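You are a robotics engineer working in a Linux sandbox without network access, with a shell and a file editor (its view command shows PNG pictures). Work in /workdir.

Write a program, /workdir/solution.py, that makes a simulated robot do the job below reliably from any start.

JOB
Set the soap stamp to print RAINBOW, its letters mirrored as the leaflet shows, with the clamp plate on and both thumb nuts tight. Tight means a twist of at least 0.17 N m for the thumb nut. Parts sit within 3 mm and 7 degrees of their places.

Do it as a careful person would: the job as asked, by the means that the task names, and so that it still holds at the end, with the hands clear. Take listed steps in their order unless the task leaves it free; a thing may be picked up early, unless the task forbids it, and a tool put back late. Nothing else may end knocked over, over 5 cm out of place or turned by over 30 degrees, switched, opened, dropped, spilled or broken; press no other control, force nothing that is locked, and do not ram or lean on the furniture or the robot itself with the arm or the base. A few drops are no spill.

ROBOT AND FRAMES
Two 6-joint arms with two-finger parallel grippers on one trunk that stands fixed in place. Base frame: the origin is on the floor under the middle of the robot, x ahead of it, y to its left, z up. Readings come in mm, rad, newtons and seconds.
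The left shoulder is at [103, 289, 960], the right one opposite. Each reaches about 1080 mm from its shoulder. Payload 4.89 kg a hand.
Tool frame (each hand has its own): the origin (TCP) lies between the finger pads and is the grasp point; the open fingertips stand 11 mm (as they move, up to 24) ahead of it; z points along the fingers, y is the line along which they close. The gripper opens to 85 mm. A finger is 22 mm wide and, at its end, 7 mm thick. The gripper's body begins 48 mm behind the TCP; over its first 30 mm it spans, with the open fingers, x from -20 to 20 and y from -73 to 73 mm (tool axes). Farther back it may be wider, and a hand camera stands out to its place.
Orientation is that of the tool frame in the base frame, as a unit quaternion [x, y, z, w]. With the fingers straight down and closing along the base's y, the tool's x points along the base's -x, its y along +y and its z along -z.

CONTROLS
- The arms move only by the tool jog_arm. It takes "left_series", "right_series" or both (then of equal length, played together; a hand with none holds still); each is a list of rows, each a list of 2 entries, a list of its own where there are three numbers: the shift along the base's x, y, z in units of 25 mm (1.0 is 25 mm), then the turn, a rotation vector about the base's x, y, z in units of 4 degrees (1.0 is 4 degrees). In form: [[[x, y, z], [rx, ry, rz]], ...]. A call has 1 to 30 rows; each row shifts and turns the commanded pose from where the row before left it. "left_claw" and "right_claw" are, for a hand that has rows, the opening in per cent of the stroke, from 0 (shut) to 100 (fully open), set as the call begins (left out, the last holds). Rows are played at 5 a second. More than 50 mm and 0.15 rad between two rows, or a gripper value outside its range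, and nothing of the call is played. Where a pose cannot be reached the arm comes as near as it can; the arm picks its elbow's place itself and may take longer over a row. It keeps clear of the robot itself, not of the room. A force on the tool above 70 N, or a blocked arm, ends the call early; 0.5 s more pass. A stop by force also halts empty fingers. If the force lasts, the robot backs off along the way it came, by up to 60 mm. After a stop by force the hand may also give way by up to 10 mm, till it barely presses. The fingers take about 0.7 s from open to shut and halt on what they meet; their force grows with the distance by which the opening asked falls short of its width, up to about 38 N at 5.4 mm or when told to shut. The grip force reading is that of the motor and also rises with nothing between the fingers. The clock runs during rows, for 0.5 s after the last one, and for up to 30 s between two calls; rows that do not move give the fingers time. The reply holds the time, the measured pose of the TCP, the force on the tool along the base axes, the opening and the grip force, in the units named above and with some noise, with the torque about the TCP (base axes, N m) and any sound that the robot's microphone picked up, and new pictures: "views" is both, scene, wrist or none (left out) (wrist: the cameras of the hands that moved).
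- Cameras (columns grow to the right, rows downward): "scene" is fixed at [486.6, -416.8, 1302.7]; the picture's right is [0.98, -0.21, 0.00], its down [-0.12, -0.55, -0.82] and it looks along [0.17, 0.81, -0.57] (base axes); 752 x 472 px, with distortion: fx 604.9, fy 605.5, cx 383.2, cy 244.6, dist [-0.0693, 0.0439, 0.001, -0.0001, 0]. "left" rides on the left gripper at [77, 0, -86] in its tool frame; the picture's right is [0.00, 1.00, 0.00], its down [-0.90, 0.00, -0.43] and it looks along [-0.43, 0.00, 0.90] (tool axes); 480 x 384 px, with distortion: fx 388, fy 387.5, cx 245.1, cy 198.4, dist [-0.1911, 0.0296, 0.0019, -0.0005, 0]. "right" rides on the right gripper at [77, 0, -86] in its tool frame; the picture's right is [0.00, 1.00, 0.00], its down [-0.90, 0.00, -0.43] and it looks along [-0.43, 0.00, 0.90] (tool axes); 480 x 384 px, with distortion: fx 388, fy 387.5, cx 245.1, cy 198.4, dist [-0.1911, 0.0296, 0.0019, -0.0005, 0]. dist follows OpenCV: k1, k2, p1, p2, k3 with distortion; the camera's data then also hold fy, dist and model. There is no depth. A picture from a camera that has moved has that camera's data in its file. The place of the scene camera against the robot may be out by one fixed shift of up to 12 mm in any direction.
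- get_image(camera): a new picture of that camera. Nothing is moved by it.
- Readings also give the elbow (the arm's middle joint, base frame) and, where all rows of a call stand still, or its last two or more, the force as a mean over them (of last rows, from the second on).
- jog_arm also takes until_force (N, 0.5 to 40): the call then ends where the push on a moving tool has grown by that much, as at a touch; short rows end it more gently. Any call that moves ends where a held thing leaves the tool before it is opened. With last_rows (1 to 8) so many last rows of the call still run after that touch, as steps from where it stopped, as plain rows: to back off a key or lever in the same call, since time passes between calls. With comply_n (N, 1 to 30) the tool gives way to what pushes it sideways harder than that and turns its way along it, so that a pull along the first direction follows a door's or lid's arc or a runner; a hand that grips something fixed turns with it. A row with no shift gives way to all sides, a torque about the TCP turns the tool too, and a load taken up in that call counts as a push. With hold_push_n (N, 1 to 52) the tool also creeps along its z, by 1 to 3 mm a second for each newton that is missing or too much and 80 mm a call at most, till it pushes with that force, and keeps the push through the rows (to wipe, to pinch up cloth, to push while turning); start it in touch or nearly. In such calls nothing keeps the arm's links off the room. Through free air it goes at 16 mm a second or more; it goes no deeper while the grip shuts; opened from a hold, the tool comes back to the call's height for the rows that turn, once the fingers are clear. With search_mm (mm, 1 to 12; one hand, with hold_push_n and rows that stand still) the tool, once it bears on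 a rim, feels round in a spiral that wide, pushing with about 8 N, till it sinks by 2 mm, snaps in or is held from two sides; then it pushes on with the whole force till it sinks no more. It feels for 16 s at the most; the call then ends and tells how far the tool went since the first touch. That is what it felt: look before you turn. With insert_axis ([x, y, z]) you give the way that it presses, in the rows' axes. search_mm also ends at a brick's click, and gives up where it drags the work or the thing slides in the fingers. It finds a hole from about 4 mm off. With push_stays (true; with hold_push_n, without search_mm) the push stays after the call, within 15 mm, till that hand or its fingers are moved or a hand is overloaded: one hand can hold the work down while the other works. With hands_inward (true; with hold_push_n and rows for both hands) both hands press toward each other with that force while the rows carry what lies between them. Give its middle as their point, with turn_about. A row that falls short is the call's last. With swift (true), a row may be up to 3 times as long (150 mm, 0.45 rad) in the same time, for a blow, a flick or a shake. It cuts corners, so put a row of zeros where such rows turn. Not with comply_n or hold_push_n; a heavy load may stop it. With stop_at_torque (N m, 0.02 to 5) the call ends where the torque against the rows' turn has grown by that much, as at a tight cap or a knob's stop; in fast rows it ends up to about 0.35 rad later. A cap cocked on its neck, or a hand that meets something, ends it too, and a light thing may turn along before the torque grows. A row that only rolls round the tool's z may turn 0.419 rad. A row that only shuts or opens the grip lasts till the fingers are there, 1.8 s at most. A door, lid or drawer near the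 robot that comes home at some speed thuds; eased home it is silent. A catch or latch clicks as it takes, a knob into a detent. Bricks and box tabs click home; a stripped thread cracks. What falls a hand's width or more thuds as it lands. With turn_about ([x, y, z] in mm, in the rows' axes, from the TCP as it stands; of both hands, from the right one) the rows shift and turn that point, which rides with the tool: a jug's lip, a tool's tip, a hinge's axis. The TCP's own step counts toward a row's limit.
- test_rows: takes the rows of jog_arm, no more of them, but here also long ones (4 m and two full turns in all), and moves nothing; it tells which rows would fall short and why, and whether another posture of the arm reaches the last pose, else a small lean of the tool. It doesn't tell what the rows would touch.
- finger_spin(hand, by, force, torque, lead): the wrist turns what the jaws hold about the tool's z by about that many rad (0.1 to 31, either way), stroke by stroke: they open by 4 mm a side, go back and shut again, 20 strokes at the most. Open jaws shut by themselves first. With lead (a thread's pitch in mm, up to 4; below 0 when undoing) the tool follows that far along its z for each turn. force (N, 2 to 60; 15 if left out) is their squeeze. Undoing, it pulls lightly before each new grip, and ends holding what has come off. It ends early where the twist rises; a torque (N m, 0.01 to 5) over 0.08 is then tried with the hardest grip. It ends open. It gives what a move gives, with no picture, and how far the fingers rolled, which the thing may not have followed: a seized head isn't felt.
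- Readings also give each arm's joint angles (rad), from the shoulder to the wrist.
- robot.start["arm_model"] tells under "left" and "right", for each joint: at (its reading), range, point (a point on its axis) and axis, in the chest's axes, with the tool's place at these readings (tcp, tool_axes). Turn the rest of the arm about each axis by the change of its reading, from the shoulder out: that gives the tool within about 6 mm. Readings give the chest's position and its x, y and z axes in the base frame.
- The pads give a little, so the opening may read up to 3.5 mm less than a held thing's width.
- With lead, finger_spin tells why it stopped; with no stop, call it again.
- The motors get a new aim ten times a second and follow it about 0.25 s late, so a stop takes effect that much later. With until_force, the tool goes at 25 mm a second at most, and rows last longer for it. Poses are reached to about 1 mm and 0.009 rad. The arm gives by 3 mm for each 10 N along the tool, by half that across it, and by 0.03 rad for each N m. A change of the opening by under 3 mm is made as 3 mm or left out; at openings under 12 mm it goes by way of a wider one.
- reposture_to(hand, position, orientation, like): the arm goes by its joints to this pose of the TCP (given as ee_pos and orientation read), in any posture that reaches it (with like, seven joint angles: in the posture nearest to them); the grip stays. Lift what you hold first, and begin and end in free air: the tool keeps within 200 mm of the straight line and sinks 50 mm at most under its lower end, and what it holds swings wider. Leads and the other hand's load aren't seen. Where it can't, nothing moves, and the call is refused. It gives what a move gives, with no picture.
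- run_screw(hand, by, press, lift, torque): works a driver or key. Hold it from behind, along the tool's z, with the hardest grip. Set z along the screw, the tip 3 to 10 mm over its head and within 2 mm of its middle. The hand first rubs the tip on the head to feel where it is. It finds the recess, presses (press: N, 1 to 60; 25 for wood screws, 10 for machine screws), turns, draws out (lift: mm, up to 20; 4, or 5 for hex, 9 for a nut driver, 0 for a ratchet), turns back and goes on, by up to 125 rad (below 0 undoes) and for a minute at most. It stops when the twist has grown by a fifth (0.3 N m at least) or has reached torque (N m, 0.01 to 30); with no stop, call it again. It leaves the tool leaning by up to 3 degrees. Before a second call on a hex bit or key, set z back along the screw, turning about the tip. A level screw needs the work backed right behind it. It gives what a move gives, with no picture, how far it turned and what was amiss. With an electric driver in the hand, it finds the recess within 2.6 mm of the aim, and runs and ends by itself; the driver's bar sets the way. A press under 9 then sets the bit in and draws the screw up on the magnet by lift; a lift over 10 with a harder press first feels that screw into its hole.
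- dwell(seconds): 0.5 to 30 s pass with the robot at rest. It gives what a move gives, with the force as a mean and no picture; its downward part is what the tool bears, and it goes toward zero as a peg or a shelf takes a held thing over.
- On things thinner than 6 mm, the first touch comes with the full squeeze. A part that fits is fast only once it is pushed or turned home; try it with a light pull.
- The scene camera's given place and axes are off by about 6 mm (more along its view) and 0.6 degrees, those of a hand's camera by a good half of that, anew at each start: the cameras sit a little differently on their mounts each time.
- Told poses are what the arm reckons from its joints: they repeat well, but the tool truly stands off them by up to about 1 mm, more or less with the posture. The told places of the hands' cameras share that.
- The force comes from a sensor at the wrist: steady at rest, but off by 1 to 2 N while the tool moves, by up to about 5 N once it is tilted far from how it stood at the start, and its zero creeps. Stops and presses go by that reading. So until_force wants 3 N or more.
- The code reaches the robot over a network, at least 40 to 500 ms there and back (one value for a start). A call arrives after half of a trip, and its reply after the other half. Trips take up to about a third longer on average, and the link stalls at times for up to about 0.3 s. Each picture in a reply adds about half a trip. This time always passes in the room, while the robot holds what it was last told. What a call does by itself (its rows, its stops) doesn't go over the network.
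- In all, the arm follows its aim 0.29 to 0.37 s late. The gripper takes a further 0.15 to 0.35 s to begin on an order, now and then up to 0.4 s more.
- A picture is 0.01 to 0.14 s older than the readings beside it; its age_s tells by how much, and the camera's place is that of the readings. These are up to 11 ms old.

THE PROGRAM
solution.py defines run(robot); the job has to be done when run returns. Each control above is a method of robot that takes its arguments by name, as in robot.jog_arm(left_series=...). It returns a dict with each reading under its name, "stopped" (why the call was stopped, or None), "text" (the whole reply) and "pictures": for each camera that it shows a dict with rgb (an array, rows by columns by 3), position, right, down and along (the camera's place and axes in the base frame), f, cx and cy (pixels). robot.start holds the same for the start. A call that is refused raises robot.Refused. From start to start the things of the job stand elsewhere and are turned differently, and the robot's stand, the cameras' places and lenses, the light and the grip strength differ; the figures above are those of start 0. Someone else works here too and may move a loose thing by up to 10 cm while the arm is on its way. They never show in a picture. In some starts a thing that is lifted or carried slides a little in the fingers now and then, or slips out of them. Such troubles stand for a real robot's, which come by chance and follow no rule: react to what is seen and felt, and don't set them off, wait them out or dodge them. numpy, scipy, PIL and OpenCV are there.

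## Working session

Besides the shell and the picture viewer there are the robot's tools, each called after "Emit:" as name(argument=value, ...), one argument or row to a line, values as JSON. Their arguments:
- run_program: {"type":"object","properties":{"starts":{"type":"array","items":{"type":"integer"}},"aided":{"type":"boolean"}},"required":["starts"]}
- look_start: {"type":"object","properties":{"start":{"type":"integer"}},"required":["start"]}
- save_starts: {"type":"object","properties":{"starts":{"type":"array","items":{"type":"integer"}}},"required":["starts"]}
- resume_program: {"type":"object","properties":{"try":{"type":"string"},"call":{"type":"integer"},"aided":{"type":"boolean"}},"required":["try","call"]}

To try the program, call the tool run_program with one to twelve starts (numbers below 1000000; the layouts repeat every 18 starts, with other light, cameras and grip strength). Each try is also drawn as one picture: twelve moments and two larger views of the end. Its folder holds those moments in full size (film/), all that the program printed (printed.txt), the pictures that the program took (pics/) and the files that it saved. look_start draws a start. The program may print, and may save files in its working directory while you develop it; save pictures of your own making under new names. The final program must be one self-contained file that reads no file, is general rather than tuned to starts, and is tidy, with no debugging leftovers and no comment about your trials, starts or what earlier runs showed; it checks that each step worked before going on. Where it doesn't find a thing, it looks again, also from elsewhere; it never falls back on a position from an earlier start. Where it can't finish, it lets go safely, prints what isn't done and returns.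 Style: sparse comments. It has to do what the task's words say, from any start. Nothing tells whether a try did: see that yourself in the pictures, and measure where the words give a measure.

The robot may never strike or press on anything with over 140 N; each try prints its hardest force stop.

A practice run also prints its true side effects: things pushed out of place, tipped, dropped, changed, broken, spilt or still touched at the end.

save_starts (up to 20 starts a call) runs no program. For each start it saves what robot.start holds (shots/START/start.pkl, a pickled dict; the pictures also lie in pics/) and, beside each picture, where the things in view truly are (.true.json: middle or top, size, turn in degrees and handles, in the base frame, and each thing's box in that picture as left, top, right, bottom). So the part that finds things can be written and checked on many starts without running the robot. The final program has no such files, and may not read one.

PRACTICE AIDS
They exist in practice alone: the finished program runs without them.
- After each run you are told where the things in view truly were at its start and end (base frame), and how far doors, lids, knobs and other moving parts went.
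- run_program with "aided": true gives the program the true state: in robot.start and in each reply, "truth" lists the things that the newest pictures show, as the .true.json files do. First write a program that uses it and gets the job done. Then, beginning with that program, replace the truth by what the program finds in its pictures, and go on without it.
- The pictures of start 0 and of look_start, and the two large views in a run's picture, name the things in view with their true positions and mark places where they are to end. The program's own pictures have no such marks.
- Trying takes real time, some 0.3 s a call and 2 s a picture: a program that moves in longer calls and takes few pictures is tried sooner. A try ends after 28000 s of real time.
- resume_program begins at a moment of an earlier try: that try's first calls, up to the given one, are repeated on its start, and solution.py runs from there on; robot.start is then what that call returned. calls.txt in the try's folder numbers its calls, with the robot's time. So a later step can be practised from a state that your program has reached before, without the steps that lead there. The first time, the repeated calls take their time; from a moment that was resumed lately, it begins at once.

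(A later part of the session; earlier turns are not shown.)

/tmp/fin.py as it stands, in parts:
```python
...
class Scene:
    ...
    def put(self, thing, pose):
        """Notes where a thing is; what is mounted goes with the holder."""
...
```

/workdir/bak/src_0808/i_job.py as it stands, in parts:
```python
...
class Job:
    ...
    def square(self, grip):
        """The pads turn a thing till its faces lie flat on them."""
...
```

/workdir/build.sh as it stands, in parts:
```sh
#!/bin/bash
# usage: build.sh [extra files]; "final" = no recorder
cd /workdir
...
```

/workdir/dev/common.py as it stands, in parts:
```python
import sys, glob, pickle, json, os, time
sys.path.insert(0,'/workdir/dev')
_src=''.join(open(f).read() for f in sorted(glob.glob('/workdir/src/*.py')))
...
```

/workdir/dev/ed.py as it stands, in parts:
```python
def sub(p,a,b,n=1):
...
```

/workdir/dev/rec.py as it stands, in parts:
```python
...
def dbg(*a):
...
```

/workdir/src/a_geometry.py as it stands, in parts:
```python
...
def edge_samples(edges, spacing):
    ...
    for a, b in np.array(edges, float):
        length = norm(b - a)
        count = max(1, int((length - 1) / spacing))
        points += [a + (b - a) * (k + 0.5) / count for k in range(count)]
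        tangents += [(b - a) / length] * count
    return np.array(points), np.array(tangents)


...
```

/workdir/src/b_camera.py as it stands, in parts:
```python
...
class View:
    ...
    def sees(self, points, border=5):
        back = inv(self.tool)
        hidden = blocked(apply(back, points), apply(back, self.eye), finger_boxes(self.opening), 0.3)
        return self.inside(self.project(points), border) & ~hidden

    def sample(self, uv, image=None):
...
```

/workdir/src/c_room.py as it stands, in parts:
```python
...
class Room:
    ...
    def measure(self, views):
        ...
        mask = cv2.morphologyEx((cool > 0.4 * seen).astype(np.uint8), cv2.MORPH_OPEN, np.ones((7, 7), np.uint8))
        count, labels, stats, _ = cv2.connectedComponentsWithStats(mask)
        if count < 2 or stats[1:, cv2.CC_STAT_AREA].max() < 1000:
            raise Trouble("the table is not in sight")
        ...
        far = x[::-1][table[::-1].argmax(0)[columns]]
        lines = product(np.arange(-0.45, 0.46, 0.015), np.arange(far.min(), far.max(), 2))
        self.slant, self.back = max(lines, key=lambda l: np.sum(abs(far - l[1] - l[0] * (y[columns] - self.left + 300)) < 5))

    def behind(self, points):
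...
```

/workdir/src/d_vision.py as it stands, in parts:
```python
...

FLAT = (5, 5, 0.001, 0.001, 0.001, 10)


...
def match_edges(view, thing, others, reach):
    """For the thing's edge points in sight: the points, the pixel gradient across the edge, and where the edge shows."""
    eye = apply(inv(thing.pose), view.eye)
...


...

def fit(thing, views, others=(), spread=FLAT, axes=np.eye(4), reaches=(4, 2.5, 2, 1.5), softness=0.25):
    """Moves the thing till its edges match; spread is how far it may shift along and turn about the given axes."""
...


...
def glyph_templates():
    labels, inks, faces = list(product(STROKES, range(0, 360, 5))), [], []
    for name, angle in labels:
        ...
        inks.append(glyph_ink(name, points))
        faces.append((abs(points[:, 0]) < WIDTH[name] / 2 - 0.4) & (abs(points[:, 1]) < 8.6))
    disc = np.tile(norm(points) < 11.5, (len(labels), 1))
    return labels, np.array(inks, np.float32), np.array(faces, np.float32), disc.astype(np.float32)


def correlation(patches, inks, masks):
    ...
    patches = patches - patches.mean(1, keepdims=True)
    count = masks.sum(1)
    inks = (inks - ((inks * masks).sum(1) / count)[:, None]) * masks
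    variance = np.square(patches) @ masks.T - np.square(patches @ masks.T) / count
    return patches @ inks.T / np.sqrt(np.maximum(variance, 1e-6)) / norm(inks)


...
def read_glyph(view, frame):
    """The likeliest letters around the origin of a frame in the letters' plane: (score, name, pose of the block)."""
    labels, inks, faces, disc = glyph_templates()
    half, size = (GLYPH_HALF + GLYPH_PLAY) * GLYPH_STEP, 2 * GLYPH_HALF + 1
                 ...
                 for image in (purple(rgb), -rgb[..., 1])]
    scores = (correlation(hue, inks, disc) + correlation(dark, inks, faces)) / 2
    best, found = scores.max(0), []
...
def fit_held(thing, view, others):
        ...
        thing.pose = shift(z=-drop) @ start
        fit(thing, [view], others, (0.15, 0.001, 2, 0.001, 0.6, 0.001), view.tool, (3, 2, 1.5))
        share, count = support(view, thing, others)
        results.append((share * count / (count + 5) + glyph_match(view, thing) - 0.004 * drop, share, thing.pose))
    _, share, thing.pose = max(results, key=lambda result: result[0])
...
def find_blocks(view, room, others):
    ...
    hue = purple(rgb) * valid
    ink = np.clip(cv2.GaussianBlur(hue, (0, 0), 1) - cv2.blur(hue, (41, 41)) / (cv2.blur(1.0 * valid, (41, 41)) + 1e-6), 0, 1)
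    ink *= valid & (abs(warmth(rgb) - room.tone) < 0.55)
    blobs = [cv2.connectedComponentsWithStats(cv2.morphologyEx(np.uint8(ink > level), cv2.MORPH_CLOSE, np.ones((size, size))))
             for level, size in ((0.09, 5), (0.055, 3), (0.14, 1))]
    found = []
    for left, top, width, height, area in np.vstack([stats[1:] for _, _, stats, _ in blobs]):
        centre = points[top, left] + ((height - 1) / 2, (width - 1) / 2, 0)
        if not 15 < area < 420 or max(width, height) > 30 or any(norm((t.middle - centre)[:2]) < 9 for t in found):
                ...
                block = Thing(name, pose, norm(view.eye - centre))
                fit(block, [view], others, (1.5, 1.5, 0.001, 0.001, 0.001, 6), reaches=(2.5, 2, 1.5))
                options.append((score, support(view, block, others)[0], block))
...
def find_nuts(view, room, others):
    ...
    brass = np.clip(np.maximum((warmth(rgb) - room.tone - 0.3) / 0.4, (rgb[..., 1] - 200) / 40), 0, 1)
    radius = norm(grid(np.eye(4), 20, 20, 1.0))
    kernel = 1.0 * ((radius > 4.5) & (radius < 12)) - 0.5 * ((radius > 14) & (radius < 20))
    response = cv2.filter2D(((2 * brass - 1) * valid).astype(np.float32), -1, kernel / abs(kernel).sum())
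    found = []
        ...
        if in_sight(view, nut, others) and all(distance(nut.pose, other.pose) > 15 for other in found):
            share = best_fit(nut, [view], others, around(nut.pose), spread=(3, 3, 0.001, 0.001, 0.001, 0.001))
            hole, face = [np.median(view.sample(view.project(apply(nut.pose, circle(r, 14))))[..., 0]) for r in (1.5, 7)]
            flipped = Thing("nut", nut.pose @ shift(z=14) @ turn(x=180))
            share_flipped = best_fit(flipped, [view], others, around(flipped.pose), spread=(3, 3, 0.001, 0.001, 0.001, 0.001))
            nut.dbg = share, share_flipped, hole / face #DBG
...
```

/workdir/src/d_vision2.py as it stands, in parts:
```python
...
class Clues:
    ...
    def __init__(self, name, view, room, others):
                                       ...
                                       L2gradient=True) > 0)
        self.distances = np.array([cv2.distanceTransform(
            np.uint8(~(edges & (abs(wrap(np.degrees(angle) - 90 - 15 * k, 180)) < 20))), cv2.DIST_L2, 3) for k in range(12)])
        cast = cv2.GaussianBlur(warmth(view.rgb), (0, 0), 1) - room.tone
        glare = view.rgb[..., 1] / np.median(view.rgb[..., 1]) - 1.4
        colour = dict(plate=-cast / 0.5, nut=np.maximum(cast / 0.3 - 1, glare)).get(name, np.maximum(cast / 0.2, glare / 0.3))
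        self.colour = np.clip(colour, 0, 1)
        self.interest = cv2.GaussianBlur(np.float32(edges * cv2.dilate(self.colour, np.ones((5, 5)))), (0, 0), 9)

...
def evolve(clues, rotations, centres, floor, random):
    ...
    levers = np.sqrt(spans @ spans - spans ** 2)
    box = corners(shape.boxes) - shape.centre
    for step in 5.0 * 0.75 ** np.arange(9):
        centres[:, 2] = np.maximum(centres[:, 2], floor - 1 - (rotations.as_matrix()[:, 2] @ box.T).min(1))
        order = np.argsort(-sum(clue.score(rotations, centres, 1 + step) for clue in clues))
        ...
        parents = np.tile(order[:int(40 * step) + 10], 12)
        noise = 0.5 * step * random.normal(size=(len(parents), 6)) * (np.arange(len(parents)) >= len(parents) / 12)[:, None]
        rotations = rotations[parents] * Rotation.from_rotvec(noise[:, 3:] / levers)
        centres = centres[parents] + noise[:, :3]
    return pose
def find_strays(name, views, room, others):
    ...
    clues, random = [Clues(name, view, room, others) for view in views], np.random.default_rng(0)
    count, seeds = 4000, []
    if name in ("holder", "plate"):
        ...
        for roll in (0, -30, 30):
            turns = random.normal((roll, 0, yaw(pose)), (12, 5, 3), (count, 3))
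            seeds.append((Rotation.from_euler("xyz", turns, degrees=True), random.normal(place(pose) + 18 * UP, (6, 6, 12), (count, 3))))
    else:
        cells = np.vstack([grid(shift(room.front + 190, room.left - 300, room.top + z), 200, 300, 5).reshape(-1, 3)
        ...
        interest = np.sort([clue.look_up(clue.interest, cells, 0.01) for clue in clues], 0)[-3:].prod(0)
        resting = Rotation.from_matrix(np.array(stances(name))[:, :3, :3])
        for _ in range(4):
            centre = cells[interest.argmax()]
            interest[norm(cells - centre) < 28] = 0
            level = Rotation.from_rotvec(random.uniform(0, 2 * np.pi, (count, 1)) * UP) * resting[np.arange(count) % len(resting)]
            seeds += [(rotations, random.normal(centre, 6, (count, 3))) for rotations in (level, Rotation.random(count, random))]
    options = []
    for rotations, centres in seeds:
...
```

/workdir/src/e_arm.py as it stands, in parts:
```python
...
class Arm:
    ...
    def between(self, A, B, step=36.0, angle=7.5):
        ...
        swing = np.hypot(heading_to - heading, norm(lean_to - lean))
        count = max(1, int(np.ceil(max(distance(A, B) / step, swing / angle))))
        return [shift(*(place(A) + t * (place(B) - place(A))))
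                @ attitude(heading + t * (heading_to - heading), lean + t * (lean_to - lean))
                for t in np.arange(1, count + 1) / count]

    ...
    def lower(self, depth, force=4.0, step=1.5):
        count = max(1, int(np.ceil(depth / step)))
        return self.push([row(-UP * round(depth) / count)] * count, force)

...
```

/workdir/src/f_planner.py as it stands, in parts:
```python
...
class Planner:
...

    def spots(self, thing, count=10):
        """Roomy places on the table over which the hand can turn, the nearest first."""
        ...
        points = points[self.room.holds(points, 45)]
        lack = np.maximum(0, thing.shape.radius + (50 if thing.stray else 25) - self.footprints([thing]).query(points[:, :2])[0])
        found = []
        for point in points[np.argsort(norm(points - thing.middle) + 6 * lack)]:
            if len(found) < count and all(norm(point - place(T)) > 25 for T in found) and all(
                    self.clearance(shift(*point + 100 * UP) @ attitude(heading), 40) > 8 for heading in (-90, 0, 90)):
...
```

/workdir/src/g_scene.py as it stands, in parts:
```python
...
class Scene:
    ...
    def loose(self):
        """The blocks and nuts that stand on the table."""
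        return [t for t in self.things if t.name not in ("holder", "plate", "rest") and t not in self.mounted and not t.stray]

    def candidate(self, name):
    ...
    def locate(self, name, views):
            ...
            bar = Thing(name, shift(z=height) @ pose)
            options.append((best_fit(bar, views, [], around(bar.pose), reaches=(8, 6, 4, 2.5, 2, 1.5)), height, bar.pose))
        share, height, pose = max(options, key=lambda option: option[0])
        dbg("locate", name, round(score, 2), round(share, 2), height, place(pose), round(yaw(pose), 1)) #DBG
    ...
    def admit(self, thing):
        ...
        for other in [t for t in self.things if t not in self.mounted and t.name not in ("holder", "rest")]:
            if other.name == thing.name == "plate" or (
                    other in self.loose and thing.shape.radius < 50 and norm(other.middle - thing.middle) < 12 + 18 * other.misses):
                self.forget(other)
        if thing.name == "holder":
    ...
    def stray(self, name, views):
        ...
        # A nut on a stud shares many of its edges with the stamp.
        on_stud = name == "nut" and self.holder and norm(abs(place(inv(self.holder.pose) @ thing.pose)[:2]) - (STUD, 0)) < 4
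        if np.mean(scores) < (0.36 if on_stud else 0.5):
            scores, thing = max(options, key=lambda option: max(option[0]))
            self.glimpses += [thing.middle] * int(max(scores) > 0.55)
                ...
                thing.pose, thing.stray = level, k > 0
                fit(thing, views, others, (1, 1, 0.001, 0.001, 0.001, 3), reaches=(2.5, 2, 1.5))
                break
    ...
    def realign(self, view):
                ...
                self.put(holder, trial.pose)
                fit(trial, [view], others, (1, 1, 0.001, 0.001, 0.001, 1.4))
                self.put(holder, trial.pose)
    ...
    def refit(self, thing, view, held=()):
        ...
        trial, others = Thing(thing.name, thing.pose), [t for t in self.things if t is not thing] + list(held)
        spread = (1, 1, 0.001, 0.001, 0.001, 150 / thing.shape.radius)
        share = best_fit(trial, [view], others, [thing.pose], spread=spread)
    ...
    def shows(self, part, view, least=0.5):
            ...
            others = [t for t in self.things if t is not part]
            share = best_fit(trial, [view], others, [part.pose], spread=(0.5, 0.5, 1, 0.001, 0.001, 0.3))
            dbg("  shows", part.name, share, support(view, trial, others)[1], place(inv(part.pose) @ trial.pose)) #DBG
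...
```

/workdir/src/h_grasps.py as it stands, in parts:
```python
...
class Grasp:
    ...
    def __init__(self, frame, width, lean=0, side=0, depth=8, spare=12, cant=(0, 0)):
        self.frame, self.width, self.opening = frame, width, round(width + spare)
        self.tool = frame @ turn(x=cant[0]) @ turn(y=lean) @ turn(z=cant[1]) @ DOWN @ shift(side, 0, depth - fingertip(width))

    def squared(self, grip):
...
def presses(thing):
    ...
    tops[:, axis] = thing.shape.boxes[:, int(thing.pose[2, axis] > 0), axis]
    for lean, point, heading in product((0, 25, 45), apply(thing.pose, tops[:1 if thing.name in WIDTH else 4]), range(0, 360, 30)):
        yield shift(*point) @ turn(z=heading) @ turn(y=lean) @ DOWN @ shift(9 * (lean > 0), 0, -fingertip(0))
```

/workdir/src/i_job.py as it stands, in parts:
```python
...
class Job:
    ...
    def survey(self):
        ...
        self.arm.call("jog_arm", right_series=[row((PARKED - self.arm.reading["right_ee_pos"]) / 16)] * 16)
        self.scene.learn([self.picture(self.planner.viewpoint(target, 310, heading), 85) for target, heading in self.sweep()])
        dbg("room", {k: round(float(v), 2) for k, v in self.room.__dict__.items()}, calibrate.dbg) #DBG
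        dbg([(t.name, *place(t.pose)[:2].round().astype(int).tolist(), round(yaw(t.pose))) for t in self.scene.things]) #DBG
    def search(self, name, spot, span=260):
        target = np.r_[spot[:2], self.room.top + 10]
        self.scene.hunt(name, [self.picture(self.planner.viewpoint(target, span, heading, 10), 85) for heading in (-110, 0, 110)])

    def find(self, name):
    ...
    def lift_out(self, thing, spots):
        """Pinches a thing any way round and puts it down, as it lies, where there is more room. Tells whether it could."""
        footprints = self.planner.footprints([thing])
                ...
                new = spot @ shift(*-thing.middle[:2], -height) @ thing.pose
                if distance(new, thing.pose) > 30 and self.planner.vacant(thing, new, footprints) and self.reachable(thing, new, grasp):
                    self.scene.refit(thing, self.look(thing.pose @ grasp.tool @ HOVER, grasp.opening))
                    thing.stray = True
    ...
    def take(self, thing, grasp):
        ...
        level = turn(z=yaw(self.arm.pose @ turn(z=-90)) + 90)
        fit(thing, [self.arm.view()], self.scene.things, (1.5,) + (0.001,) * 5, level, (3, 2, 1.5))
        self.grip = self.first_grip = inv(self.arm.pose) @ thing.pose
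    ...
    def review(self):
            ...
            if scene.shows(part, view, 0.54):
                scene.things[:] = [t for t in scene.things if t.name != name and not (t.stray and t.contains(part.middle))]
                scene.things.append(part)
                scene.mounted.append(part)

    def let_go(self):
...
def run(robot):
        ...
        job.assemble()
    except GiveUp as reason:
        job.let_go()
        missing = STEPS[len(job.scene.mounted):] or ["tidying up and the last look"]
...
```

```bash
cd /workdir; cat > /tmp/e1.py <<'EOF'
import sys; sys.path.insert(0,'/workdir/dev')
from ed import *
f='a_geometry.py'
sub(f,'''        length = norm(b - a)
        count = max(1, int((length - 1) / spacing))
        points += [a + (b - a) * (k + 0.5) / count for k in range(count)]
        tangents += [(b - a) / length] * count
''','''        length = norm(b - a)
        pieces = max(1, int((length - 1) / spacing))
        points += [a + (b - a) * (k + 0.5) / pieces for k in range(pieces)]
        tangents += [(b - a) / length] * pieces
''')
f='b_camera.py'
sub(f,'''        hidden = blocked(apply(back, points), apply(back, self.eye), finger_boxes(self.opening), 0.3)
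        return self.inside(self.project(points), border) & ~hidden
''','''        covered = blocked(apply(back, points), apply(back, self.eye), finger_boxes(self.opening), 0.3)
        return self.inside(self.project(points), border) & ~covered
''')
f='c_room.py'
sub(f,'''        count, labels, stats, _ = cv2.connectedComponentsWithStats(mask)
        if count < 2 or''','''        _, labels, stats, _ = cv2.connectedComponentsWithStats(mask)
        if len(stats) < 2 or''')
sub(f,'''        lines = product(np.arange(-0.45, 0.46, 0.015), np.arange(far.min(), far.max(), 2))
        self.slant, self.back = max(lines, key=lambda l: np.sum(abs(far - l[1] - l[0] * (y[columns] - self.left + 300)) < 5))
''','''        across = y[columns] - self.left + 300
        lines = product(np.arange(-0.45, 0.46, 0.015), np.arange(far.min(), far.max() + 1, 2))
        self.slant, self.back = max(lines, key=lambda line: np.sum(abs(far - np.polyval(line, across)) < 5))
''')
f='d_vision.py'
sub(f,'''FLAT = (5, 5, 0.001, 0.001, 0.001, 10)
''','''FIXED = 0.001


def on_level(length, angle):
    """The spread of a thing that may shift and turn on a level top."""
    return length, length, FIXED, FIXED, FIXED, angle
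''')
sub(f,'''"""For the thing's edge points in sight: the points, the pixel gradient across the edge, and where the edge shows."""''',
 '''"""The thing's edge points in sight, their pixel gradients across the edge, and where the edge shows."""''')
sub(f,'def fit(thing, views, others=(), spread=FLAT, axes=np.eye(4),','def fit(thing, views, others, spread=on_level(5, 10), axes=np.eye(4),')
sub(f,'''    labels, inks, faces = list(product(STROKES, range(0, 360, 5))), [], []''','''    labels, inks, tops = list(product(STROKES, range(0, 360, 5))), [], []''')
sub(f,'        faces.append((abs(points','        tops.append((abs(points')
sub(f,'np.array(faces, np.float32)','np.array(tops, np.float32)')
sub(f,'labels, inks, faces, disc = glyph_templates()','labels, inks, tops, disc = glyph_templates()')
sub(f,'correlation(dark, inks, faces)','correlation(dark, inks, tops)')
sub(f,'''    count = masks.sum(1)
    inks = (inks - ((inks * masks).sum(1) / count)[:, None]) * masks
    variance = np.square(patches) @ masks.T - np.square(patches @ masks.T) / count
''','''    area = masks.sum(1)
    inks = (inks - ((inks * masks).sum(1) / area)[:, None]) * masks
    variance = np.square(patches) @ masks.T - np.square(patches @ masks.T) / area
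''')
sub(f,'''(0.15, 0.001, 2, 0.001, 0.6, 0.001), view.tool, (3, 2, 1.5))
        share, count = support(view, thing, others)
        results.append((share * count / (count + 5) + glyph''','''(0.15, FIXED, 2, FIXED, 0.6, FIXED), view.tool, (3, 2, 1.5))
        share, seen = support(view, thing, others)
        results.append((share * seen / (seen + 5) + glyph''')
sub(f,'''    ink = np.clip(cv2.GaussianBlur(hue, (0, 0), 1) - cv2.blur(hue, (41, 41)) / (cv2.blur(1.0 * valid, (41, 41)) + 1e-6), 0, 1)
''','''    ground = cv2.blur(hue, (41, 41)) / (cv2.blur(1.0 * valid, (41, 41)) + 1e-6)
    ink = np.clip(cv2.GaussianBlur(hue, (0, 0), 1) - ground, 0, 1)
''')
sub(f,'''    blobs = [cv2.connectedComponentsWithStats(cv2.morphologyEx(np.uint8(ink > level), cv2.MORPH_CLOSE, np.ones((size, size))))
             for level, size in ((0.09, 5), (0.055, 3), (0.14, 1))]
    found = []
    for left, top, width, height, area in np.vstack([stats[1:] for _, _, stats, _ in blobs]):
''','''    masks = [cv2.morphologyEx(np.uint8(ink > level), cv2.MORPH_CLOSE, np.ones((size, size)))
             for level, size in ((0.09, 5), (0.055, 3), (0.14, 1))]
    found = []
    for left, top, width, height, area in np.vstack([cv2.connectedComponentsWithStats(mask)[2][1:] for mask in masks]):
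''')
sub(f,'(1.5, 1.5, 0.001, 0.001, 0.001, 6)','on_level(1.5, 6)')
sub(f,'''            share = best_fit(nut, [view], others, around(nut.pose), spread=(3, 3, 0.001, 0.001, 0.001, 0.001))
            hole, face = [np.median(view.sample(view.project(apply(nut.pose, circle(r, 14))))[..., 0]) for r in (1.5, 7)]
''','''            share = best_fit(nut, [view], others, around(nut.pose), spread=on_level(3, FIXED))
            rings = [view.project(apply(nut.pose, circle(radius, 14))) for radius in (1.5, 7)]
            hole, face = [np.median(view.sample(ring)[..., 0]) for ring in rings]
''')
sub(f,'around(flipped.pose), spread=(3, 3, 0.001, 0.001, 0.001, 0.001))','around(flipped.pose), spread=on_level(3, FIXED))')
sub(f,'''    radius = norm(grid(np.eye(4), 20, 20, 1.0))
    kernel = 1.0 * ((radius > 4.5) & (radius < 12)) - 0.5 * ((radius > 14) & (radius < 20))
''','''    out = norm(grid(np.eye(4), 20, 20, 1.0))
    kernel = 1.0 * ((out > 4.5) & (out < 12)) - 0.5 * ((out > 14) & (out < 20))
''')
f='d_vision2.py'
sub(f,'''        self.distances = np.array([cv2.distanceTransform(
            np.uint8(~(edges & (abs(wrap(np.degrees(angle) - 90 - 15 * k, 180)) < 20))), cv2.DIST_L2, 3) for k in range(12)])
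''','''        layers = [edges & (abs(wrap(np.degrees(angle) - 90 - 15 * k, 180)) < 20) for k in range(12)]
        self.distances = np.array([cv2.distanceTransform(np.uint8(~layer), cv2.DIST_L2, 3) for layer in layers])
''')
sub(f,'''        colour = dict(plate=-cast / 0.5, nut=np.maximum(cast / 0.3 - 1, glare)).get(name, np.maximum(cast / 0.2, glare / 0.3))
        self.colour = np.clip(colour, 0, 1)
''','''        colours = dict(plate=-cast / 0.5, nut=np.maximum(cast / 0.3 - 1, glare))
        self.colour = np.clip(colours.get(name, np.maximum(cast / 0.2, glare / 0.3)), 0, 1)
''')
sub(f,'''    box = corners(shape.boxes) - shape.centre
''','''    tips = corners(shape.boxes) - shape.centre
''')
sub(f,'[:, 2] @ box.T)','[:, 2] @ tips.T)')
sub(f,'''        noise = 0.5 * step * random.normal(size=(len(parents), 6)) * (np.arange(len(parents)) >= len(parents) / 12)[:, None]
''','''        noise = 0.5 * step * random.normal(size=(len(parents), 6))
        noise[:len(parents) // 12] = 0
''')
sub(f,'    count, seeds = 4000, []','    size, seeds = 4000, []')
sub(f,'''            turns = random.normal((roll, 0, yaw(pose)), (12, 5, 3), (count, 3))
            seeds.append((Rotation.from_euler("xyz", turns, degrees=True), random.normal(place(pose) + 18 * UP, (6, 6, 12), (count, 3))))
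''','''            turns = Rotation.from_euler("xyz", random.normal((roll, 0, yaw(pose)), (12, 5, 3), (size, 3)), degrees=True)
            seeds.append((turns, random.normal(place(pose) + 18 * UP, (6, 6, 12), (size, 3))))
''')
sub(f,'''        resting = Rotation.from_matrix(np.array(stances(name))[:, :3, :3])
''','''        resting = Rotation.from_matrix(np.resize(stances(name), (size, 4, 4))[:, :3, :3])
''')
sub(f,'''            level = Rotation.from_rotvec(random.uniform(0, 2 * np.pi, (count, 1)) * UP) * resting[np.arange(count) % len(resting)]
            seeds += [(rotations, random.normal(centre, 6, (count, 3))) for rotations in (level, Rotation.random(count, random))]
''','''            level = Rotation.from_rotvec(random.uniform(0, 2 * np.pi, (size, 1)) * UP) * resting
            seeds += [(turns, random.normal(centre, 6, (size, 3))) for turns in (level, Rotation.random(size, random))]
''')
f='e_arm.py'
sub(f,'''        count = max(1, int(np.ceil(max(distance(A, B) / step, swing / angle))))''','''        pieces = max(1, int(np.ceil(max(distance(A, B) / step, swing / angle))))''')
sub(f,'np.arange(1, count + 1) / count]','np.arange(1, pieces + 1) / pieces]')
sub(f,'''        count = max(1, int(np.ceil(depth / step)))
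        return self.push([row(-UP * round(depth) / count)] * count, force)''','''        pieces = max(1, int(np.ceil(depth / step)))
        return self.push([row(-UP * round(depth) / pieces)] * pieces, force)''')
f='f_planner.py'
sub(f,'def spots(self, thing, count=10):','def spots(self, thing):')
sub(f,'''        lack = np.maximum(0, thing.shape.radius + (50 if thing.stray else 25) - self.footprints([thing]).query(points[:, :2])[0])
''','''        space = self.footprints([thing]).query(points[:, :2])[0]
        lack = np.maximum(0, thing.shape.radius + (50 if thing.stray else 25) - space)
''')
sub(f,'len(found) < count and','len(found) < 10 and')
f='g_scene.py'
sub(f,'''        return [t for t in self.things if t.name not in ("holder", "plate", "rest") and t not in self.mounted and not t.stray]
''','''        return [t for t in self.things if t.name in (*WIDTH, "nut") and t not in self.mounted and not t.stray]
''')
sub(f,'''            options.append((best_fit(bar, views, [], around(bar.pose), reaches=(8, 6, 4, 2.5, 2, 1.5)), height, bar.pose))
''','''            share = best_fit(bar, views, [], around(bar.pose), reaches=(8, 6, 4, 2.5, 2, 1.5))
            options.append((share, height, bar.pose))
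''')
sub(f,'''            if other.name == thing.name == "plate" or (
                    other in self.loose and thing.shape.radius < 50 and norm(other.middle - thing.middle) < 12 + 18 * other.misses):
''','''            near = norm(other.middle - thing.middle) < 12 + 18 * other.misses
            if other.name == thing.name == "plate" or (near and other in self.loose and thing.shape.radius < 50):
''')
sub(f,'''        on_stud = name == "nut" and self.holder and norm(abs(place(inv(self.holder.pose) @ thing.pose)[:2]) - (STUD, 0)) < 4
        if np.mean(scores) < (0.36 if on_stud else 0.5):
''','''        on_stud = self.holder and norm(abs(place(inv(self.holder.pose) @ thing.pose)[:2]) - (STUD, 0)) < 4
        if np.mean(scores) < (0.36 if name == "nut" and on_stud else 0.5):
''')
sub(f,'(1, 1, 0.001, 0.001, 0.001, 3)','on_level(1, 3)')
sub(f,'(1, 1, 0.001, 0.001, 0.001, 1.4)','on_level(1, 1.4)')
sub(f,'(1, 1, 0.001, 0.001, 0.001, 150 / thing.shape.radius)','on_level(1, 150 / thing.shape.radius)')
sub(f,'(0.5, 0.5, 1, 0.001, 0.001, 0.3)','(0.5, 0.5, 1, FIXED, FIXED, 0.3)')
f='h_grasps.py'
sub(f,'''        self.tool = frame @ turn(x=cant[0]) @ turn(y=lean) @ turn(z=cant[1]) @ DOWN @ shift(side, 0, depth - fingertip(width))
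''','''        slant = turn(x=cant[0]) @ turn(y=lean) @ turn(z=cant[1])
        self.tool = frame @ slant @ DOWN @ shift(side, 0, depth - fingertip(width))
''')
sub(f,'''    for lean, point, heading in product((0, 25, 45), apply(thing.pose, tops[:1 if thing.name in WIDTH else 4]), range(0, 360, 30)):
''','''    points = apply(thing.pose, tops[:1 if thing.name in WIDTH else 4])
    for lean, point, heading in product((0, 25, 45), points, range(0, 360, 30)):
''')
f='i_job.py'
sub(f,'''        self.scene.learn([self.picture(self.planner.viewpoint(target, 310, heading), 85) for target, heading in self.sweep()])
''','''        stations = [self.planner.viewpoint(target, 310, heading) for target, heading in self.sweep()]
        self.scene.learn([self.picture(tool, 85) for tool in stations])
''')
sub(f,'''        self.scene.hunt(name, [self.picture(self.planner.viewpoint(target, span, heading, 10), 85) for heading in (-110, 0, 110)])
''','''        stations = [self.planner.viewpoint(target, span, heading, 10) for heading in (-110, 0, 110)]
        self.scene.hunt(name, [self.picture(tool, 85) for tool in stations])
''')
sub(f,'''"""Pinches a thing any way round and puts it down, as it lies, where there is more room. Tells whether it could."""''',
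'''"""Pinches a thing any way round and puts it down where there is more room. Tells whether it could."""''')
sub(f,'''                if distance(new, thing.pose) > 30 and self.planner.vacant(thing, new, footprints) and self.reachable(thing, new, grasp):
''','''                if (distance(new, thing.pose) > 30 and self.planner.vacant(thing, new, footprints)
                        and self.reachable(thing, new, grasp)):
''')
sub(f,'(1.5,) + (0.001,) * 5','(1.5,) + (FIXED,) * 5')
sub(f,'''                scene.things[:] = [t for t in scene.things if t.name != name and not (t.stray and t.contains(part.middle))]
                scene.things.append(part)
                scene.mounted.append(part)
''','''                doubles = [t for t in scene.things if t.name == name or (t.stray and t.contains(part.middle))]
                scene.things[:] = [t for t in scene.things if t not in doubles] + [part]
                scene.mounted.append(part)
''')
EOF
python3 /tmp/e1.py; grep -n "0\.001\|FLAT" src/*.py; cat src/*.py | grep -v '#DBG' | awk 'length>120'; ./build.sh
```

```text
src/d_vision.py:5:FIXED = 0.001
2008 solution.py
```

```bash
cd /workdir; cat > /tmp/e1.py <<'EOF'
import sys; sys.path.insert(0,'/workdir/dev')
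from ed import *
sub('i_job.py','''    except GiveUp as reason:
        job.let_go()''','''    except Exception as reason:
        __import__("traceback").print_exc() #DBG
        job.let_go()''')
EOF
python3 /tmp/e1.py
cat > dev/stress2.py <<'EOF'


# dev only: shifts what the program believes, as if someone had moved the thing
_set_next = Job.set_next
_MOVED, _R2 = set(), None
def _displace(job, things):
    t = things[0]
    fp = job.planner.footprints(things + job.scene.mounted)
    for _ in range(500):
        a, d = _R2.uniform(0, 360), _R2.uniform(25, 100)
        M = shift(*place(t.pose)) @ shift(*d * turn(z=a)[:3, 0]) @ turn(z=_R2.choice([0, _R2.uniform(-25, 25)])) @ shift(*-place(t.pose))
        if job.planner.vacant(t, M @ t.pose, fp, 8) and (t.name != "holder" or job.workable(M @ t.pose)):
            dbg("DROP belief moved", t.name, place(inv(t.pose) @ M @ t.pose), yaw(M))
            for x in things: job.scene.put(x, M @ x.pose)
            return
def _stress_next(self):
    global _R2, _STEPS2
    if _R2 is None:
        _R2 = np.random.default_rng(int(abs(self.robot.start["left_ee_pos"][0]) * 1000 + self.arm.reading["time_s"] * 10) if hasattr(self, "robot") else int(self.arm.reading["time_s"] * 100))
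        _STEPS2 = {int(_R2.integers(0, 3)), int(_R2.integers(3, 7)), int(_R2.integers(7, 10))}
    n = len(self.scene.mounted)
    if n not in _MOVED:
        _MOVED.add(n)
        if n in _STEPS2: _displace(self, [self.scene.holder])
        if n == 7 and 7 not in _STEPS2: _displace(self, [t for t in self.scene.things if t.name in ("plate", "rest")][:int(_R2.integers(1, 3))])
    return _set_next(self)
Job.set_next = _stress_next
EOF
./build.sh dev/stress2.py
```

```text
2036 solution.py
```

Emit:
run_program(
  starts=[108,109,110,111],
)

```text
start 108: the simulator could not run this start; take another

start 109: the program ran to its end; ended at 604 s after 192 calls; force stops 0; side effects: none; picture: runs/028_start109/film.png
truly, at the start (base frame, mm): stamp holder middle [738.0, 106.0, 758.0], turned -90.0 degrees; w letter block middle [674.0, 110.0, 758.0], turned 6.0 degrees; o letter block middle [641.0, -4.0, 758.0], turned 28.0 degrees; b letter block middle [665.0, 49.0, 758.0], turned -106.0 degrees; n letter block middle [696.0, 391.0, 758.0], turned -102.0 degrees; i letter block middle [827.0, 314.0, 758.0], turned -97.0 degrees; a letter block middle [880.0, 252.0, 758.0], turned 176.0 degrees; r letter block middle [642.0, 254.0, 758.0], turned 169.0 degrees; clamp plate middle [822.0, 125.0, 758.0], turned -98.0 degrees; thumb nut middle [693.0, 286.0, 747.0], turned 120.0 degrees; thumb nut middle [723.0, 342.0, 747.0], turned 70.0 degrees; p letter block middle [643.0, 346.0, 758.0], turned -87.0 degrees; e letter block middle [636.0, 158.0, 758.0], turned -88.0 degrees; lid middle [867.0, -150.0, 845.0], turned -20.0 degrees; purple dye bottle middle [867.0, -150.0, 805.0], turned -20.0 degrees; lid middle [918.0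, -112.0, 845.0], turned -40.0 degrees
truly, at the end (base frame, mm): stamp holder middle [738.0, 106.0, 758.0], turned -90.0 degrees; w letter block middle [738.0, 150.0, 770.0], turned -90.0 degrees; o letter block middle [738.0, 131.0, 770.0], turned -90.0 degrees; b letter block middle [738.0, 116.0, 770.0], turned -90.0 degrees; n letter block middle [738.0, 101.0, 770.0], turned -90.0 degrees; i letter block middle [737.0, 89.0, 770.0], turned 90.0 degrees; a letter block middle [737.0, 76.0, 770.0], turned -90.0 degrees; r letter block middle [652.0, 76.0, 758.0], turned -82.0 degrees; clamp plate middle [822.0, 125.0, 758.0], turned -98.0 degrees; thumb nut middle [693.0, 286.0, 747.0], turned 120.0 degrees; thumb nut middle [723.0, 342.0, 747.0], turned 70.0 degrees; leaflet middle [1069.0, 268.0, 873.0], turned -96.0 degrees; p letter block middle [643.0, 346.0, 758.0], turned -87.0 degrees; plate rest middle [822.0, 125.0, 747.0], turned -98.0 degrees; e letter block middle [636.0, 158.0, 758.0], turned -88.0 degrees
the holder is not where it was; trying again
the holder is not where it was; trying again
Traceback (most recent call last):
  File "solution.py", line 1950, in run
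    job.assemble()
    ~~~~~~~~~~~~^^
  File "solution.py", line 1877, in assemble
    self.attempt(self.set_next)
    ~~~~~~~~~~~~^^^^^^^^^^^^^^^
  File "solution.py", line 1869, in attempt
    return step(*arguments)
  File "solution.py", line 1981, in _stress_next
    return _set_next(self)
  File "solution.py", line 1847, in set_next
    self.set_letter(ROW[done])
    ~~~~~~~~~~~~~~~^^^^^^^^^^^
  File "solution.py", line 1794, in set_letter
    holder, width = self.holder(), WIDTH[name]
                    ~~~~~~~~~~~^^
  File "solution.py", line 1706, in holder
    holder = self.find("holder")
  File "solution.py", line 1516, in find
    raise GiveUp(f"the {title(name)} was not found")
<run_path>.GiveUp: the holder was not found
the holder was not found; not done: letter R, clamp plate, first thumb nut, second thumb nut

start 110: the program ran to its end; ended at 606 s after 221 calls; force stops 0; side effects: none; picture: runs/028_start110/film.png
truly, at the start (base frame, mm): stamp holder middle [719.0, 216.0, 758.0], turned -88.0 degrees; w letter block middle [764.0, 359.0, 758.0], turned 16.0 degrees; o letter block middle [765.0, 484.0, 758.0], turned -3.0 degrees; b letter block middle [681.0, 71.0, 758.0], turned 24.0 degrees; n letter block middle [640.0, 299.0, 758.0], turned -104.0 degrees; i letter block middle [912.0, 109.0, 758.0], turned 89.0 degrees; a letter block middle [717.0, 376.0, 758.0], turned 30.0 degrees; r letter block middle [638.0, 350.0, 758.0], turned -60.0 degrees; clamp plate middle [813.0, 197.0, 758.0], turned -86.0 degrees; thumb nut middle [923.0, 152.0, 747.0], turned 114.0 degrees; thumb nut middle [643.0, 151.0, 747.0], turned -96.0 degrees; lid middle [867.0, -100.0, 845.0], turned -20.0 degrees; p letter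 block middle [643.0, 396.0, 758.0], turned -87.0 degrees; purple dye bottle middle [867.0, -100.0, 805.0], turned -20.0 degrees; lid middle [918.0, -62.0, 845.0], turned -40.0 degrees; e letter block middle [636.0, 208.0, 758.0], turned -88.0 degrees
truly, at the end (base frame, mm): stamp holder middle [719.0, 216.0, 758.0], turned -88.0 degrees; w letter block middle [717.0, 260.0, 770.0], turned -88.0 degrees; o letter block middle [718.0, 241.0, 770.0], turned 92.0 degrees; b letter block middle [719.0, 226.0, 770.0], turned -88.0 degrees; n letter block middle [719.0, 211.0, 770.0], turned 92.0 degrees; i letter block middle [720.0, 199.0, 770.0], turned -88.0 degrees; a letter block middle [720.0, 186.0, 770.0], turned -88.0 degrees; r letter block middle [721.0, 171.0, 770.0], turned -88.0 degrees; clamp plate middle [719.0, 216.0, 764.0], turned -88.0 degrees; thumb nut middle [642.0, 327.0, 747.0], turned -157.0 degrees; thumb nut middle [643.0, 151.0, 747.0], turned -96.0 degrees; leaflet middle [1084.0, 249.0, 873.0], turned -83.0 degrees; p letter block middle [643.0, 396.0, 758.0], turned -87.0 degrees; plate rest middle [813.0, 197.0, 747.0], turned -86.0 degrees; e letter block middle [636.0, 208.0, 758.0], turned -88.0 degrees
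the holder is not where it was; trying again
the plate is not where it was; trying again
the holder is not where it was; trying again
Traceback (most recent call last):
  File "solution.py", line 1950, in run
    job.assemble()
    ~~~~~~~~~~~~^^
  File "solution.py", line 1877, in assemble
    self.attempt(self.set_next)
    ~~~~~~~~~~~~^^^^^^^^^^^^^^^
  File "solution.py", line 1869, in attempt
    return step(*arguments)
  File "solution.py", line 1981, in _stress_next
    return _set_next(self)
  File "solution.py", line 1851, in set_next
    self.set_nut(-STUD if done == len(ROW) + 1 else STUD)
    ~~~~~~~~~~~~^^^^^^^^^^^^^^^^^^^^^^^^^^^^^^^^^^^^^^^^^
  File "solution.py", line 1826, in set_nut
    holder = self.holder()
  File "solution.py", line 1706, in holder
    holder = self.find("holder")
  File "solution.py", line 1516, in find
    raise GiveUp(f"the {title(name)} was not found")
<run_path>.GiveUp: the holder was not found
the holder was not found; not done: first thumb nut, second thumb nut

start 111: the program ran to its end; ended at 644 s after 219 calls; force stops 0; side effects: none; picture: runs/028_start111/film.png
truly, at the start (base frame, mm): stamp holder middle [704.0, 161.0, 758.0], turned -89.0 degrees; w letter block middle [623.0, 194.0, 758.0], turned -169.0 degrees; o letter block middle [694.0, 16.0, 758.0], turned 163.0 degrees; b letter block middle [631.0, 289.0, 758.0], turned -152.0 degrees; n letter block middle [827.0, 276.0, 758.0], turned -172.0 degrees; i letter block middle [647.0, 492.0, 758.0], turned 145.0 degrees; a letter block middle [782.0, 298.0, 758.0], turned 152.0 degrees; r letter block middle [789.0, 251.0, 758.0], turned -83.0 degrees; clamp plate middle [811.0, 111.0, 758.0], turned -91.0 degrees;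 thumb nut middle [662.0, 391.0, 747.0], turned -32.0 degrees; thumb nut middle [623.0, 22.0, 747.0], turned 16.0 degrees; p letter block middle [643.0, 346.0, 758.0], turned -87.0 degrees; e letter block middle [636.0, 158.0, 758.0], turned -88.0 degrees; lid middle [867.0, -150.0, 845.0], turned -20.0 degrees; purple dye bottle middle [867.0, -150.0, 805.0], turned -20.0 degrees; lid middle [918.0, -112.0, 845.0], turned -40.0 degrees
truly, at the end (base frame, mm): stamp holder middle [704.0, 161.0, 758.0], turned -89.0 degrees; w letter block middle [703.0, 205.0, 770.0], turned -89.0 degrees; o letter block middle [704.0, 186.0, 770.0], turned -89.0 degrees; b letter block middle [704.0, 171.0, 770.0], turned -89.0 degrees; n letter block middle [704.0, 156.0, 770.0], turned 91.0 degrees; i letter block middle [705.0, 144.0, 770.0], turned -89.0 degrees; a letter block middle [705.0, 131.0, 770.0], turned -89.0 degrees; r letter block middle [643.0, 96.0, 758.0], turned -106.0 degrees; clamp plate middle [811.0, 111.0, 758.0], turned -91.0 degrees; thumb nut middle [662.0, 391.0, 747.0], turned -32.0 degrees; thumb nut middle [623.0, 22.0, 747.0], turned 16.0 degrees; leaflet middle [1033.0, 250.0, 873.0], turned -93.0 degrees; p letter block middle [643.0, 346.0, 758.0], turned -87.0 degrees; plate rest middle [811.0, 111.0, 747.0], turned -91.0 degrees; e letter block middle [636.0, 158.0, 758.0], turned -88.0 degrees
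the holder is not where it was; trying again
the holder is not where it was; trying again
Traceback (most recent call last):
  File "solution.py", line 1950, in run
    job.assemble()
    ~~~~~~~~~~~~^^
  File "solution.py", line 1877, in assemble
    self.attempt(self.set_next)
    ~~~~~~~~~~~~^^^^^^^^^^^^^^^
  File "solution.py", line 1869, in attempt
    return step(*arguments)
  File "solution.py", line 1981, in _stress_next
    return _set_next(self)
  File "solution.py", line 1847, in set_next
    self.set_letter(ROW[done])
    ~~~~~~~~~~~~~~~^^^^^^^^^^^
  File "solution.py", line 1794, in set_letter
    holder, width = self.holder(), WIDTH[name]
                    ~~~~~~~~~~~^^
  File "solution.py", line 1706, in holder
    holder = self.find("holder")
  File "solution.py", line 1516, in find
    raise GiveUp(f"the {title(name)} was not found")
<run_path>.GiveUp: the holder was not found
the holder was not found; not done: letter R, clamp plate, first thumb nut, second thumb nut
```

```bash
cd /workdir; for s in 109 110 111; do echo == $s; grep "TROUBLE\|stray\|DROP\|locate" runs/028_start$s/dbg.txt | cut -c1-190 | head -22; done
```

```text
== 109
[7] locate holder 0.69 0.8 0 [737.26 105.88 740.  ] -90.3
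[7] locate plate 0.8 0.74 14.0 [821.08 124.69 754.  ] -98.4
[7] DROP belief moved holder [-29.17 -13.37  -0.  ] 0.11
[13] TROUBLE the holder is not where it was [723.6 172.9 836.2] 17.9
[24]   stray W [0.66 0.71 0.71] [911.84 146.   757.43] [-0.01  0.01  1.  ] [0.65, 0.65, 0.69, 0.69, 0.29, 0.27, 0.29, 0.3]
[28]   stray holder [0.77 0.75 0.71] [737.33 105.96 750.17] [-0.   -0.01  1.  ] [0.75, 0.74, 0.73]
[134] DROP belief moved holder [-38.23  -9.07  -0.  ] 9.45
[140] TROUBLE the holder is not where it was [737.4  92.8 836. ] 18.4
[151]   stray R [0.62 0.49 0.74] [652.16  75.68 757.4 ] [ 0.01 -0.    1.  ] [0.62, 0.62, 0.44, 0.44, 0.51, 0.52, 0.46, 0.46]
[155]   stray holder [0.5  0.44 0.48] [737.37 106.11 749.76] [-0.   -0.01  1.  ] [0.48, 0.48, 0.48]
[155]   stray O [0.57 0.27 0.48] [752.3   50.01 762.74] [ 0.06 -0.93  0.35] [0.4, 0.44, 0.39, 0.43, 0.4, 0.38, 0.36, 0.32]
[155]   stray holder [0.5  0.42 0.45] [737.36 106.1  749.74] [-0.   -0.01  1.  ] [0.46, 0.46, 0.46]
[159]   stray holder [0.4  0.34 0.54] [737.39 106.15 749.94] [-0. -0.  1.] [0.43, 0.43, 0.43]
[163]   stray holder [0.47 0.33 0.56] [737.33 106.08 749.56] [-0. -0.  1.] [0.45, 0.45, 0.45]
[163]   stray O [0.47 0.35 0.5 ] [722.69  35.32 771.71] [-0.04  0.99  0.1 ] [0.35, 0.41, 0.41, 0.36, 0.41, 0.44, 0.42, 0.43]
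[163]   stray holder [0.41 0.32 0.51] [737.37 106.13 749.5 ] [-0. -0.  1.] [0.41, 0.42, 0.41]
[167]   stray holder [0.44 0.31 0.51] [737.57 106.37 750.77] [-0.01 -0.    1.  ] [0.41, 0.42, 0.42]
[171]   stray holder [0.43 0.39 0.49] [737.27 106.18 749.9 ] [-0.   -0.01  1.  ] [0.44, 0.43, 0.44]
[175]   stray holder [0.38 0.24 0.31] [737.45 105.81 749.83] [-0.  0.  1.] [0.31, 0.31, 0.31]
[179]   stray holder [0.38 0.43 0.44] [737.14 106.03 749.87] [ 0.   -0.01  1.  ] [0.42, 0.42, 0.42]
[179]   stray A [0.35 0.38 0.47] [749.72  68.53 754.58] [ 0.37 -0.93  0.04] [0.31, 0.4, 0.37, 0.4, 0.32, 0.28, 0.4, 0.4]
[179]   stray W [0.31 0.3  0.54] [746.63  17.74 754.08] [0.36 0.93 0.07] [0.33, 0.35, 0.37, 0.37, 0.33, 0.33, 0.25, 0.38]
== 110
[7] locate holder 0.66 0.84 0 [718.64 216.17 739.97] -87.8
[7] locate plate 0.83 0.74 14.0 [812.29 197.4  753.97] -85.6
[24] DROP belief moved holder [-27.5   -4.91   0.  ] 0.0
[41] TROUBLE the holder is not where it was [713.1 262.  836.1] 17.9
[53]   stray O [0.8  0.8  0.81] [791.71 366.7  756.25] [ 0. -0.  1.] [0.53, 0.53, 0.52, 0.47, 0.8, 0.8, 0.41, 0.43]
[57]   stray holder [0.62 0.67 0.61] [718.77 215.87 748.92] [ 0.   -0.01  1.  ] [0.63, 0.63, 0.63]
[153] DROP belief moved plate [73.23 58.65 -0.  ] 0.0
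[154] TROUBLE the plate is not where it was [876.  128.3 836.8] 52.0
[160]   stray plate [0.62 0.64 0.55] [812.47 196.76 758.  ] [ 0. -0.  1.] [0.6, 0.6, 0.6]
[172] DROP belief moved holder [ 29.91 -26.29   0.  ] 16.44
[178] TROUBLE the holder is not where it was [665.2 268.7 825.5] 23.1
[189]   stray nut [0.88 0.88 0.87] [641.83 327.07 748.95] [-0.01  0.    1.  ] [0.88, 0.88, 0.86, 0.82, 0.28, 0.27, 0.34, 0.26]
[193]   stray holder [0.22 0.41 0.16] [666.17  43.   773.45] [ 0.1  -0.78  0.62] [0.25, 0.26, 0.24]
[197]   stray holder [0.25 0.19 0.32] [568.99 315.01 757.44] [-0.03 -0.17  0.99] [0.25, 0.25, 0.25]
[201]   stray holder [0.28 0.2  0.2 ] [648.43  20.75 749.1 ] [ 0.02 -0.04  1.  ] [0.23, 0.23, 0.22]
[201]   stray N [0.47 0.09 0.58] [579.46 361.16 752.36] [ 0.48 -0.86 -0.17] [0.22, 0.23, 0.21, 0.2, 0.38, 0.36, 0.18, 0.19]
[201]   stray holder [0.28 0.2  0.2 ] [648.43  20.75 749.1 ] [ 0.02 -0.04  1.  ] [0.23, 0.23, 0.22]
[205]   stray holder [0.32 0.17 0.21] [560.57 197.81 753.6 ] [ 0.02 -0.11  0.99] [0.23, 0.24, 0.24]
[209]   stray holder [0.24 0.36 0.19] [779.74   2.18 773.99] [0.1  0.97 0.2 ] [0.24, 0.23, 0.27]
[209]   stray A [0.23 0.31 0.47] [965.63   2.32 749.25] [-0.09  0.98 -0.16] [0.23, 0.25, 0.28, 0.23, 0.31, 0.31, 0.33, 0.32]
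[209]   stray R [0.24 0.35 0.51] [963.34   3.34 749.47] [-0.14  0.98 -0.12] [0.23, 0.26, 0.29, 0.29, 0.35, 0.34, 0.37, 0.34]
[209]   stray holder [0.24 0.36 0.19] [779.74   2.18 773.99] [0.1  0.97 0.2 ] [0.24, 0.23, 0.27]
== 111
[7] locate holder 0.74 0.89 0 [703.79 160.12 740.02] -88.7
[7] locate plate 0.8 0.74 14.0 [810.33 110.07 754.02] -91.0
[7] DROP belief moved holder [-68.39 -11.99  -0.  ] 0.0
[24] TROUBLE the holder is not where it was [689.4 266.9 836.2] 17.9
[35]   stray W [0.64 0.79 0.75] [831.73 355.64 757.43] [-0.01  0.    1.  ] [0.73, 0.73, 0.73, 0.72, 0.73, 0.58, 0.72, 0.69]
[39]   stray holder [0.78 0.81 0.62] [703.55 160.06 750.16] [-0.   -0.01  1.  ] [0.73, 0.73, 0.73]
[130]   stray I [0.79 0.71 0.74] [732.53 356.04 756.54] [-0.   -0.01  1.  ] [0.74, 0.72, 0.72, 0.71, 0.74, 0.74, 0.37, 0.36]
[165] DROP belief moved holder [66.78 18.4   0.  ] -17.1
[171] TROUBLE the holder is not where it was [709.2  44.6 835.4] 17.9
[182]   stray R [0.79 0.63 0.71] [641.92  95.65 757.24] [0.01 0.   1.  ] [0.46, 0.46, 0.47, 0.5, 0.56, 0.56, 0.71, 0.71]
[186]   stray holder [0.34 0.47 0.46] [703.88 160.32 749.81] [0. 0. 1.] [0.42, 0.42, 0.43]
[186]   stray B [0.56 0.25 0.5 ] [698.58 174.48 761.07] [-0.79  0.49 -0.36] [0.39, 0.4, 0.37, 0.39, 0.41, 0.44, 0.41, 0.41]
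[186]   stray holder [0.35 0.4  0.44] [703.88 160.31 749.82] [0. 0. 1.] [0.39, 0.39, 0.39]
[190]   stray holder [0.48 0.4  0.48] [703.87 160.11 749.9 ] [ 0. -0.  1.] [0.46, 0.46, 0.46]
[194]   stray holder [0.3  0.3  0.44] [703.79 160.15 749.77] [0.   0.01 1.  ] [0.34, 0.35, 0.34]
[194]   stray B [0.59 0.26 0.58] [685.61 166.84 752.59] [-0.15  0.97 -0.21] [0.48, 0.45, 0.43, 0.42, 0.42, 0.35, 0.44, 0.45]
[194]   stray holder [0.32 0.33 0.43] [703.9  160.3  750.04] [0.   0.02 1.  ] [0.36, 0.36, 0.35]
[198]   stray holder [0.41 0.39 0.42] [703.7  159.96 750.  ] [-0.   -0.01  1.  ] [0.41, 0.41, 0.4]
[198]   stray N [0.5  0.19 0.45] [687.7  236.86 766.66] [ 0.26 -0.96 -0.13] [0.35, 0.38, 0.35, 0.36, 0.34, 0.3, 0.35, 0.28]
[198]   stray holder [0.4  0.33 0.45] [703.74 159.97 750.07] [-0. -0.  1.] [0.39, 0.39, 0.39]
[202]   stray holder [0.19 0.2  0.32] [705.86 156.23 750.76] [-0.02  0.05  1.  ] [0.23, 0.24, 0.23]
[206]   stray holder [0.4  0.32 0.44] [704.02 159.88 749.89] [0.   0.01 1.  ] [0.39, 0.39, 0.38]
```

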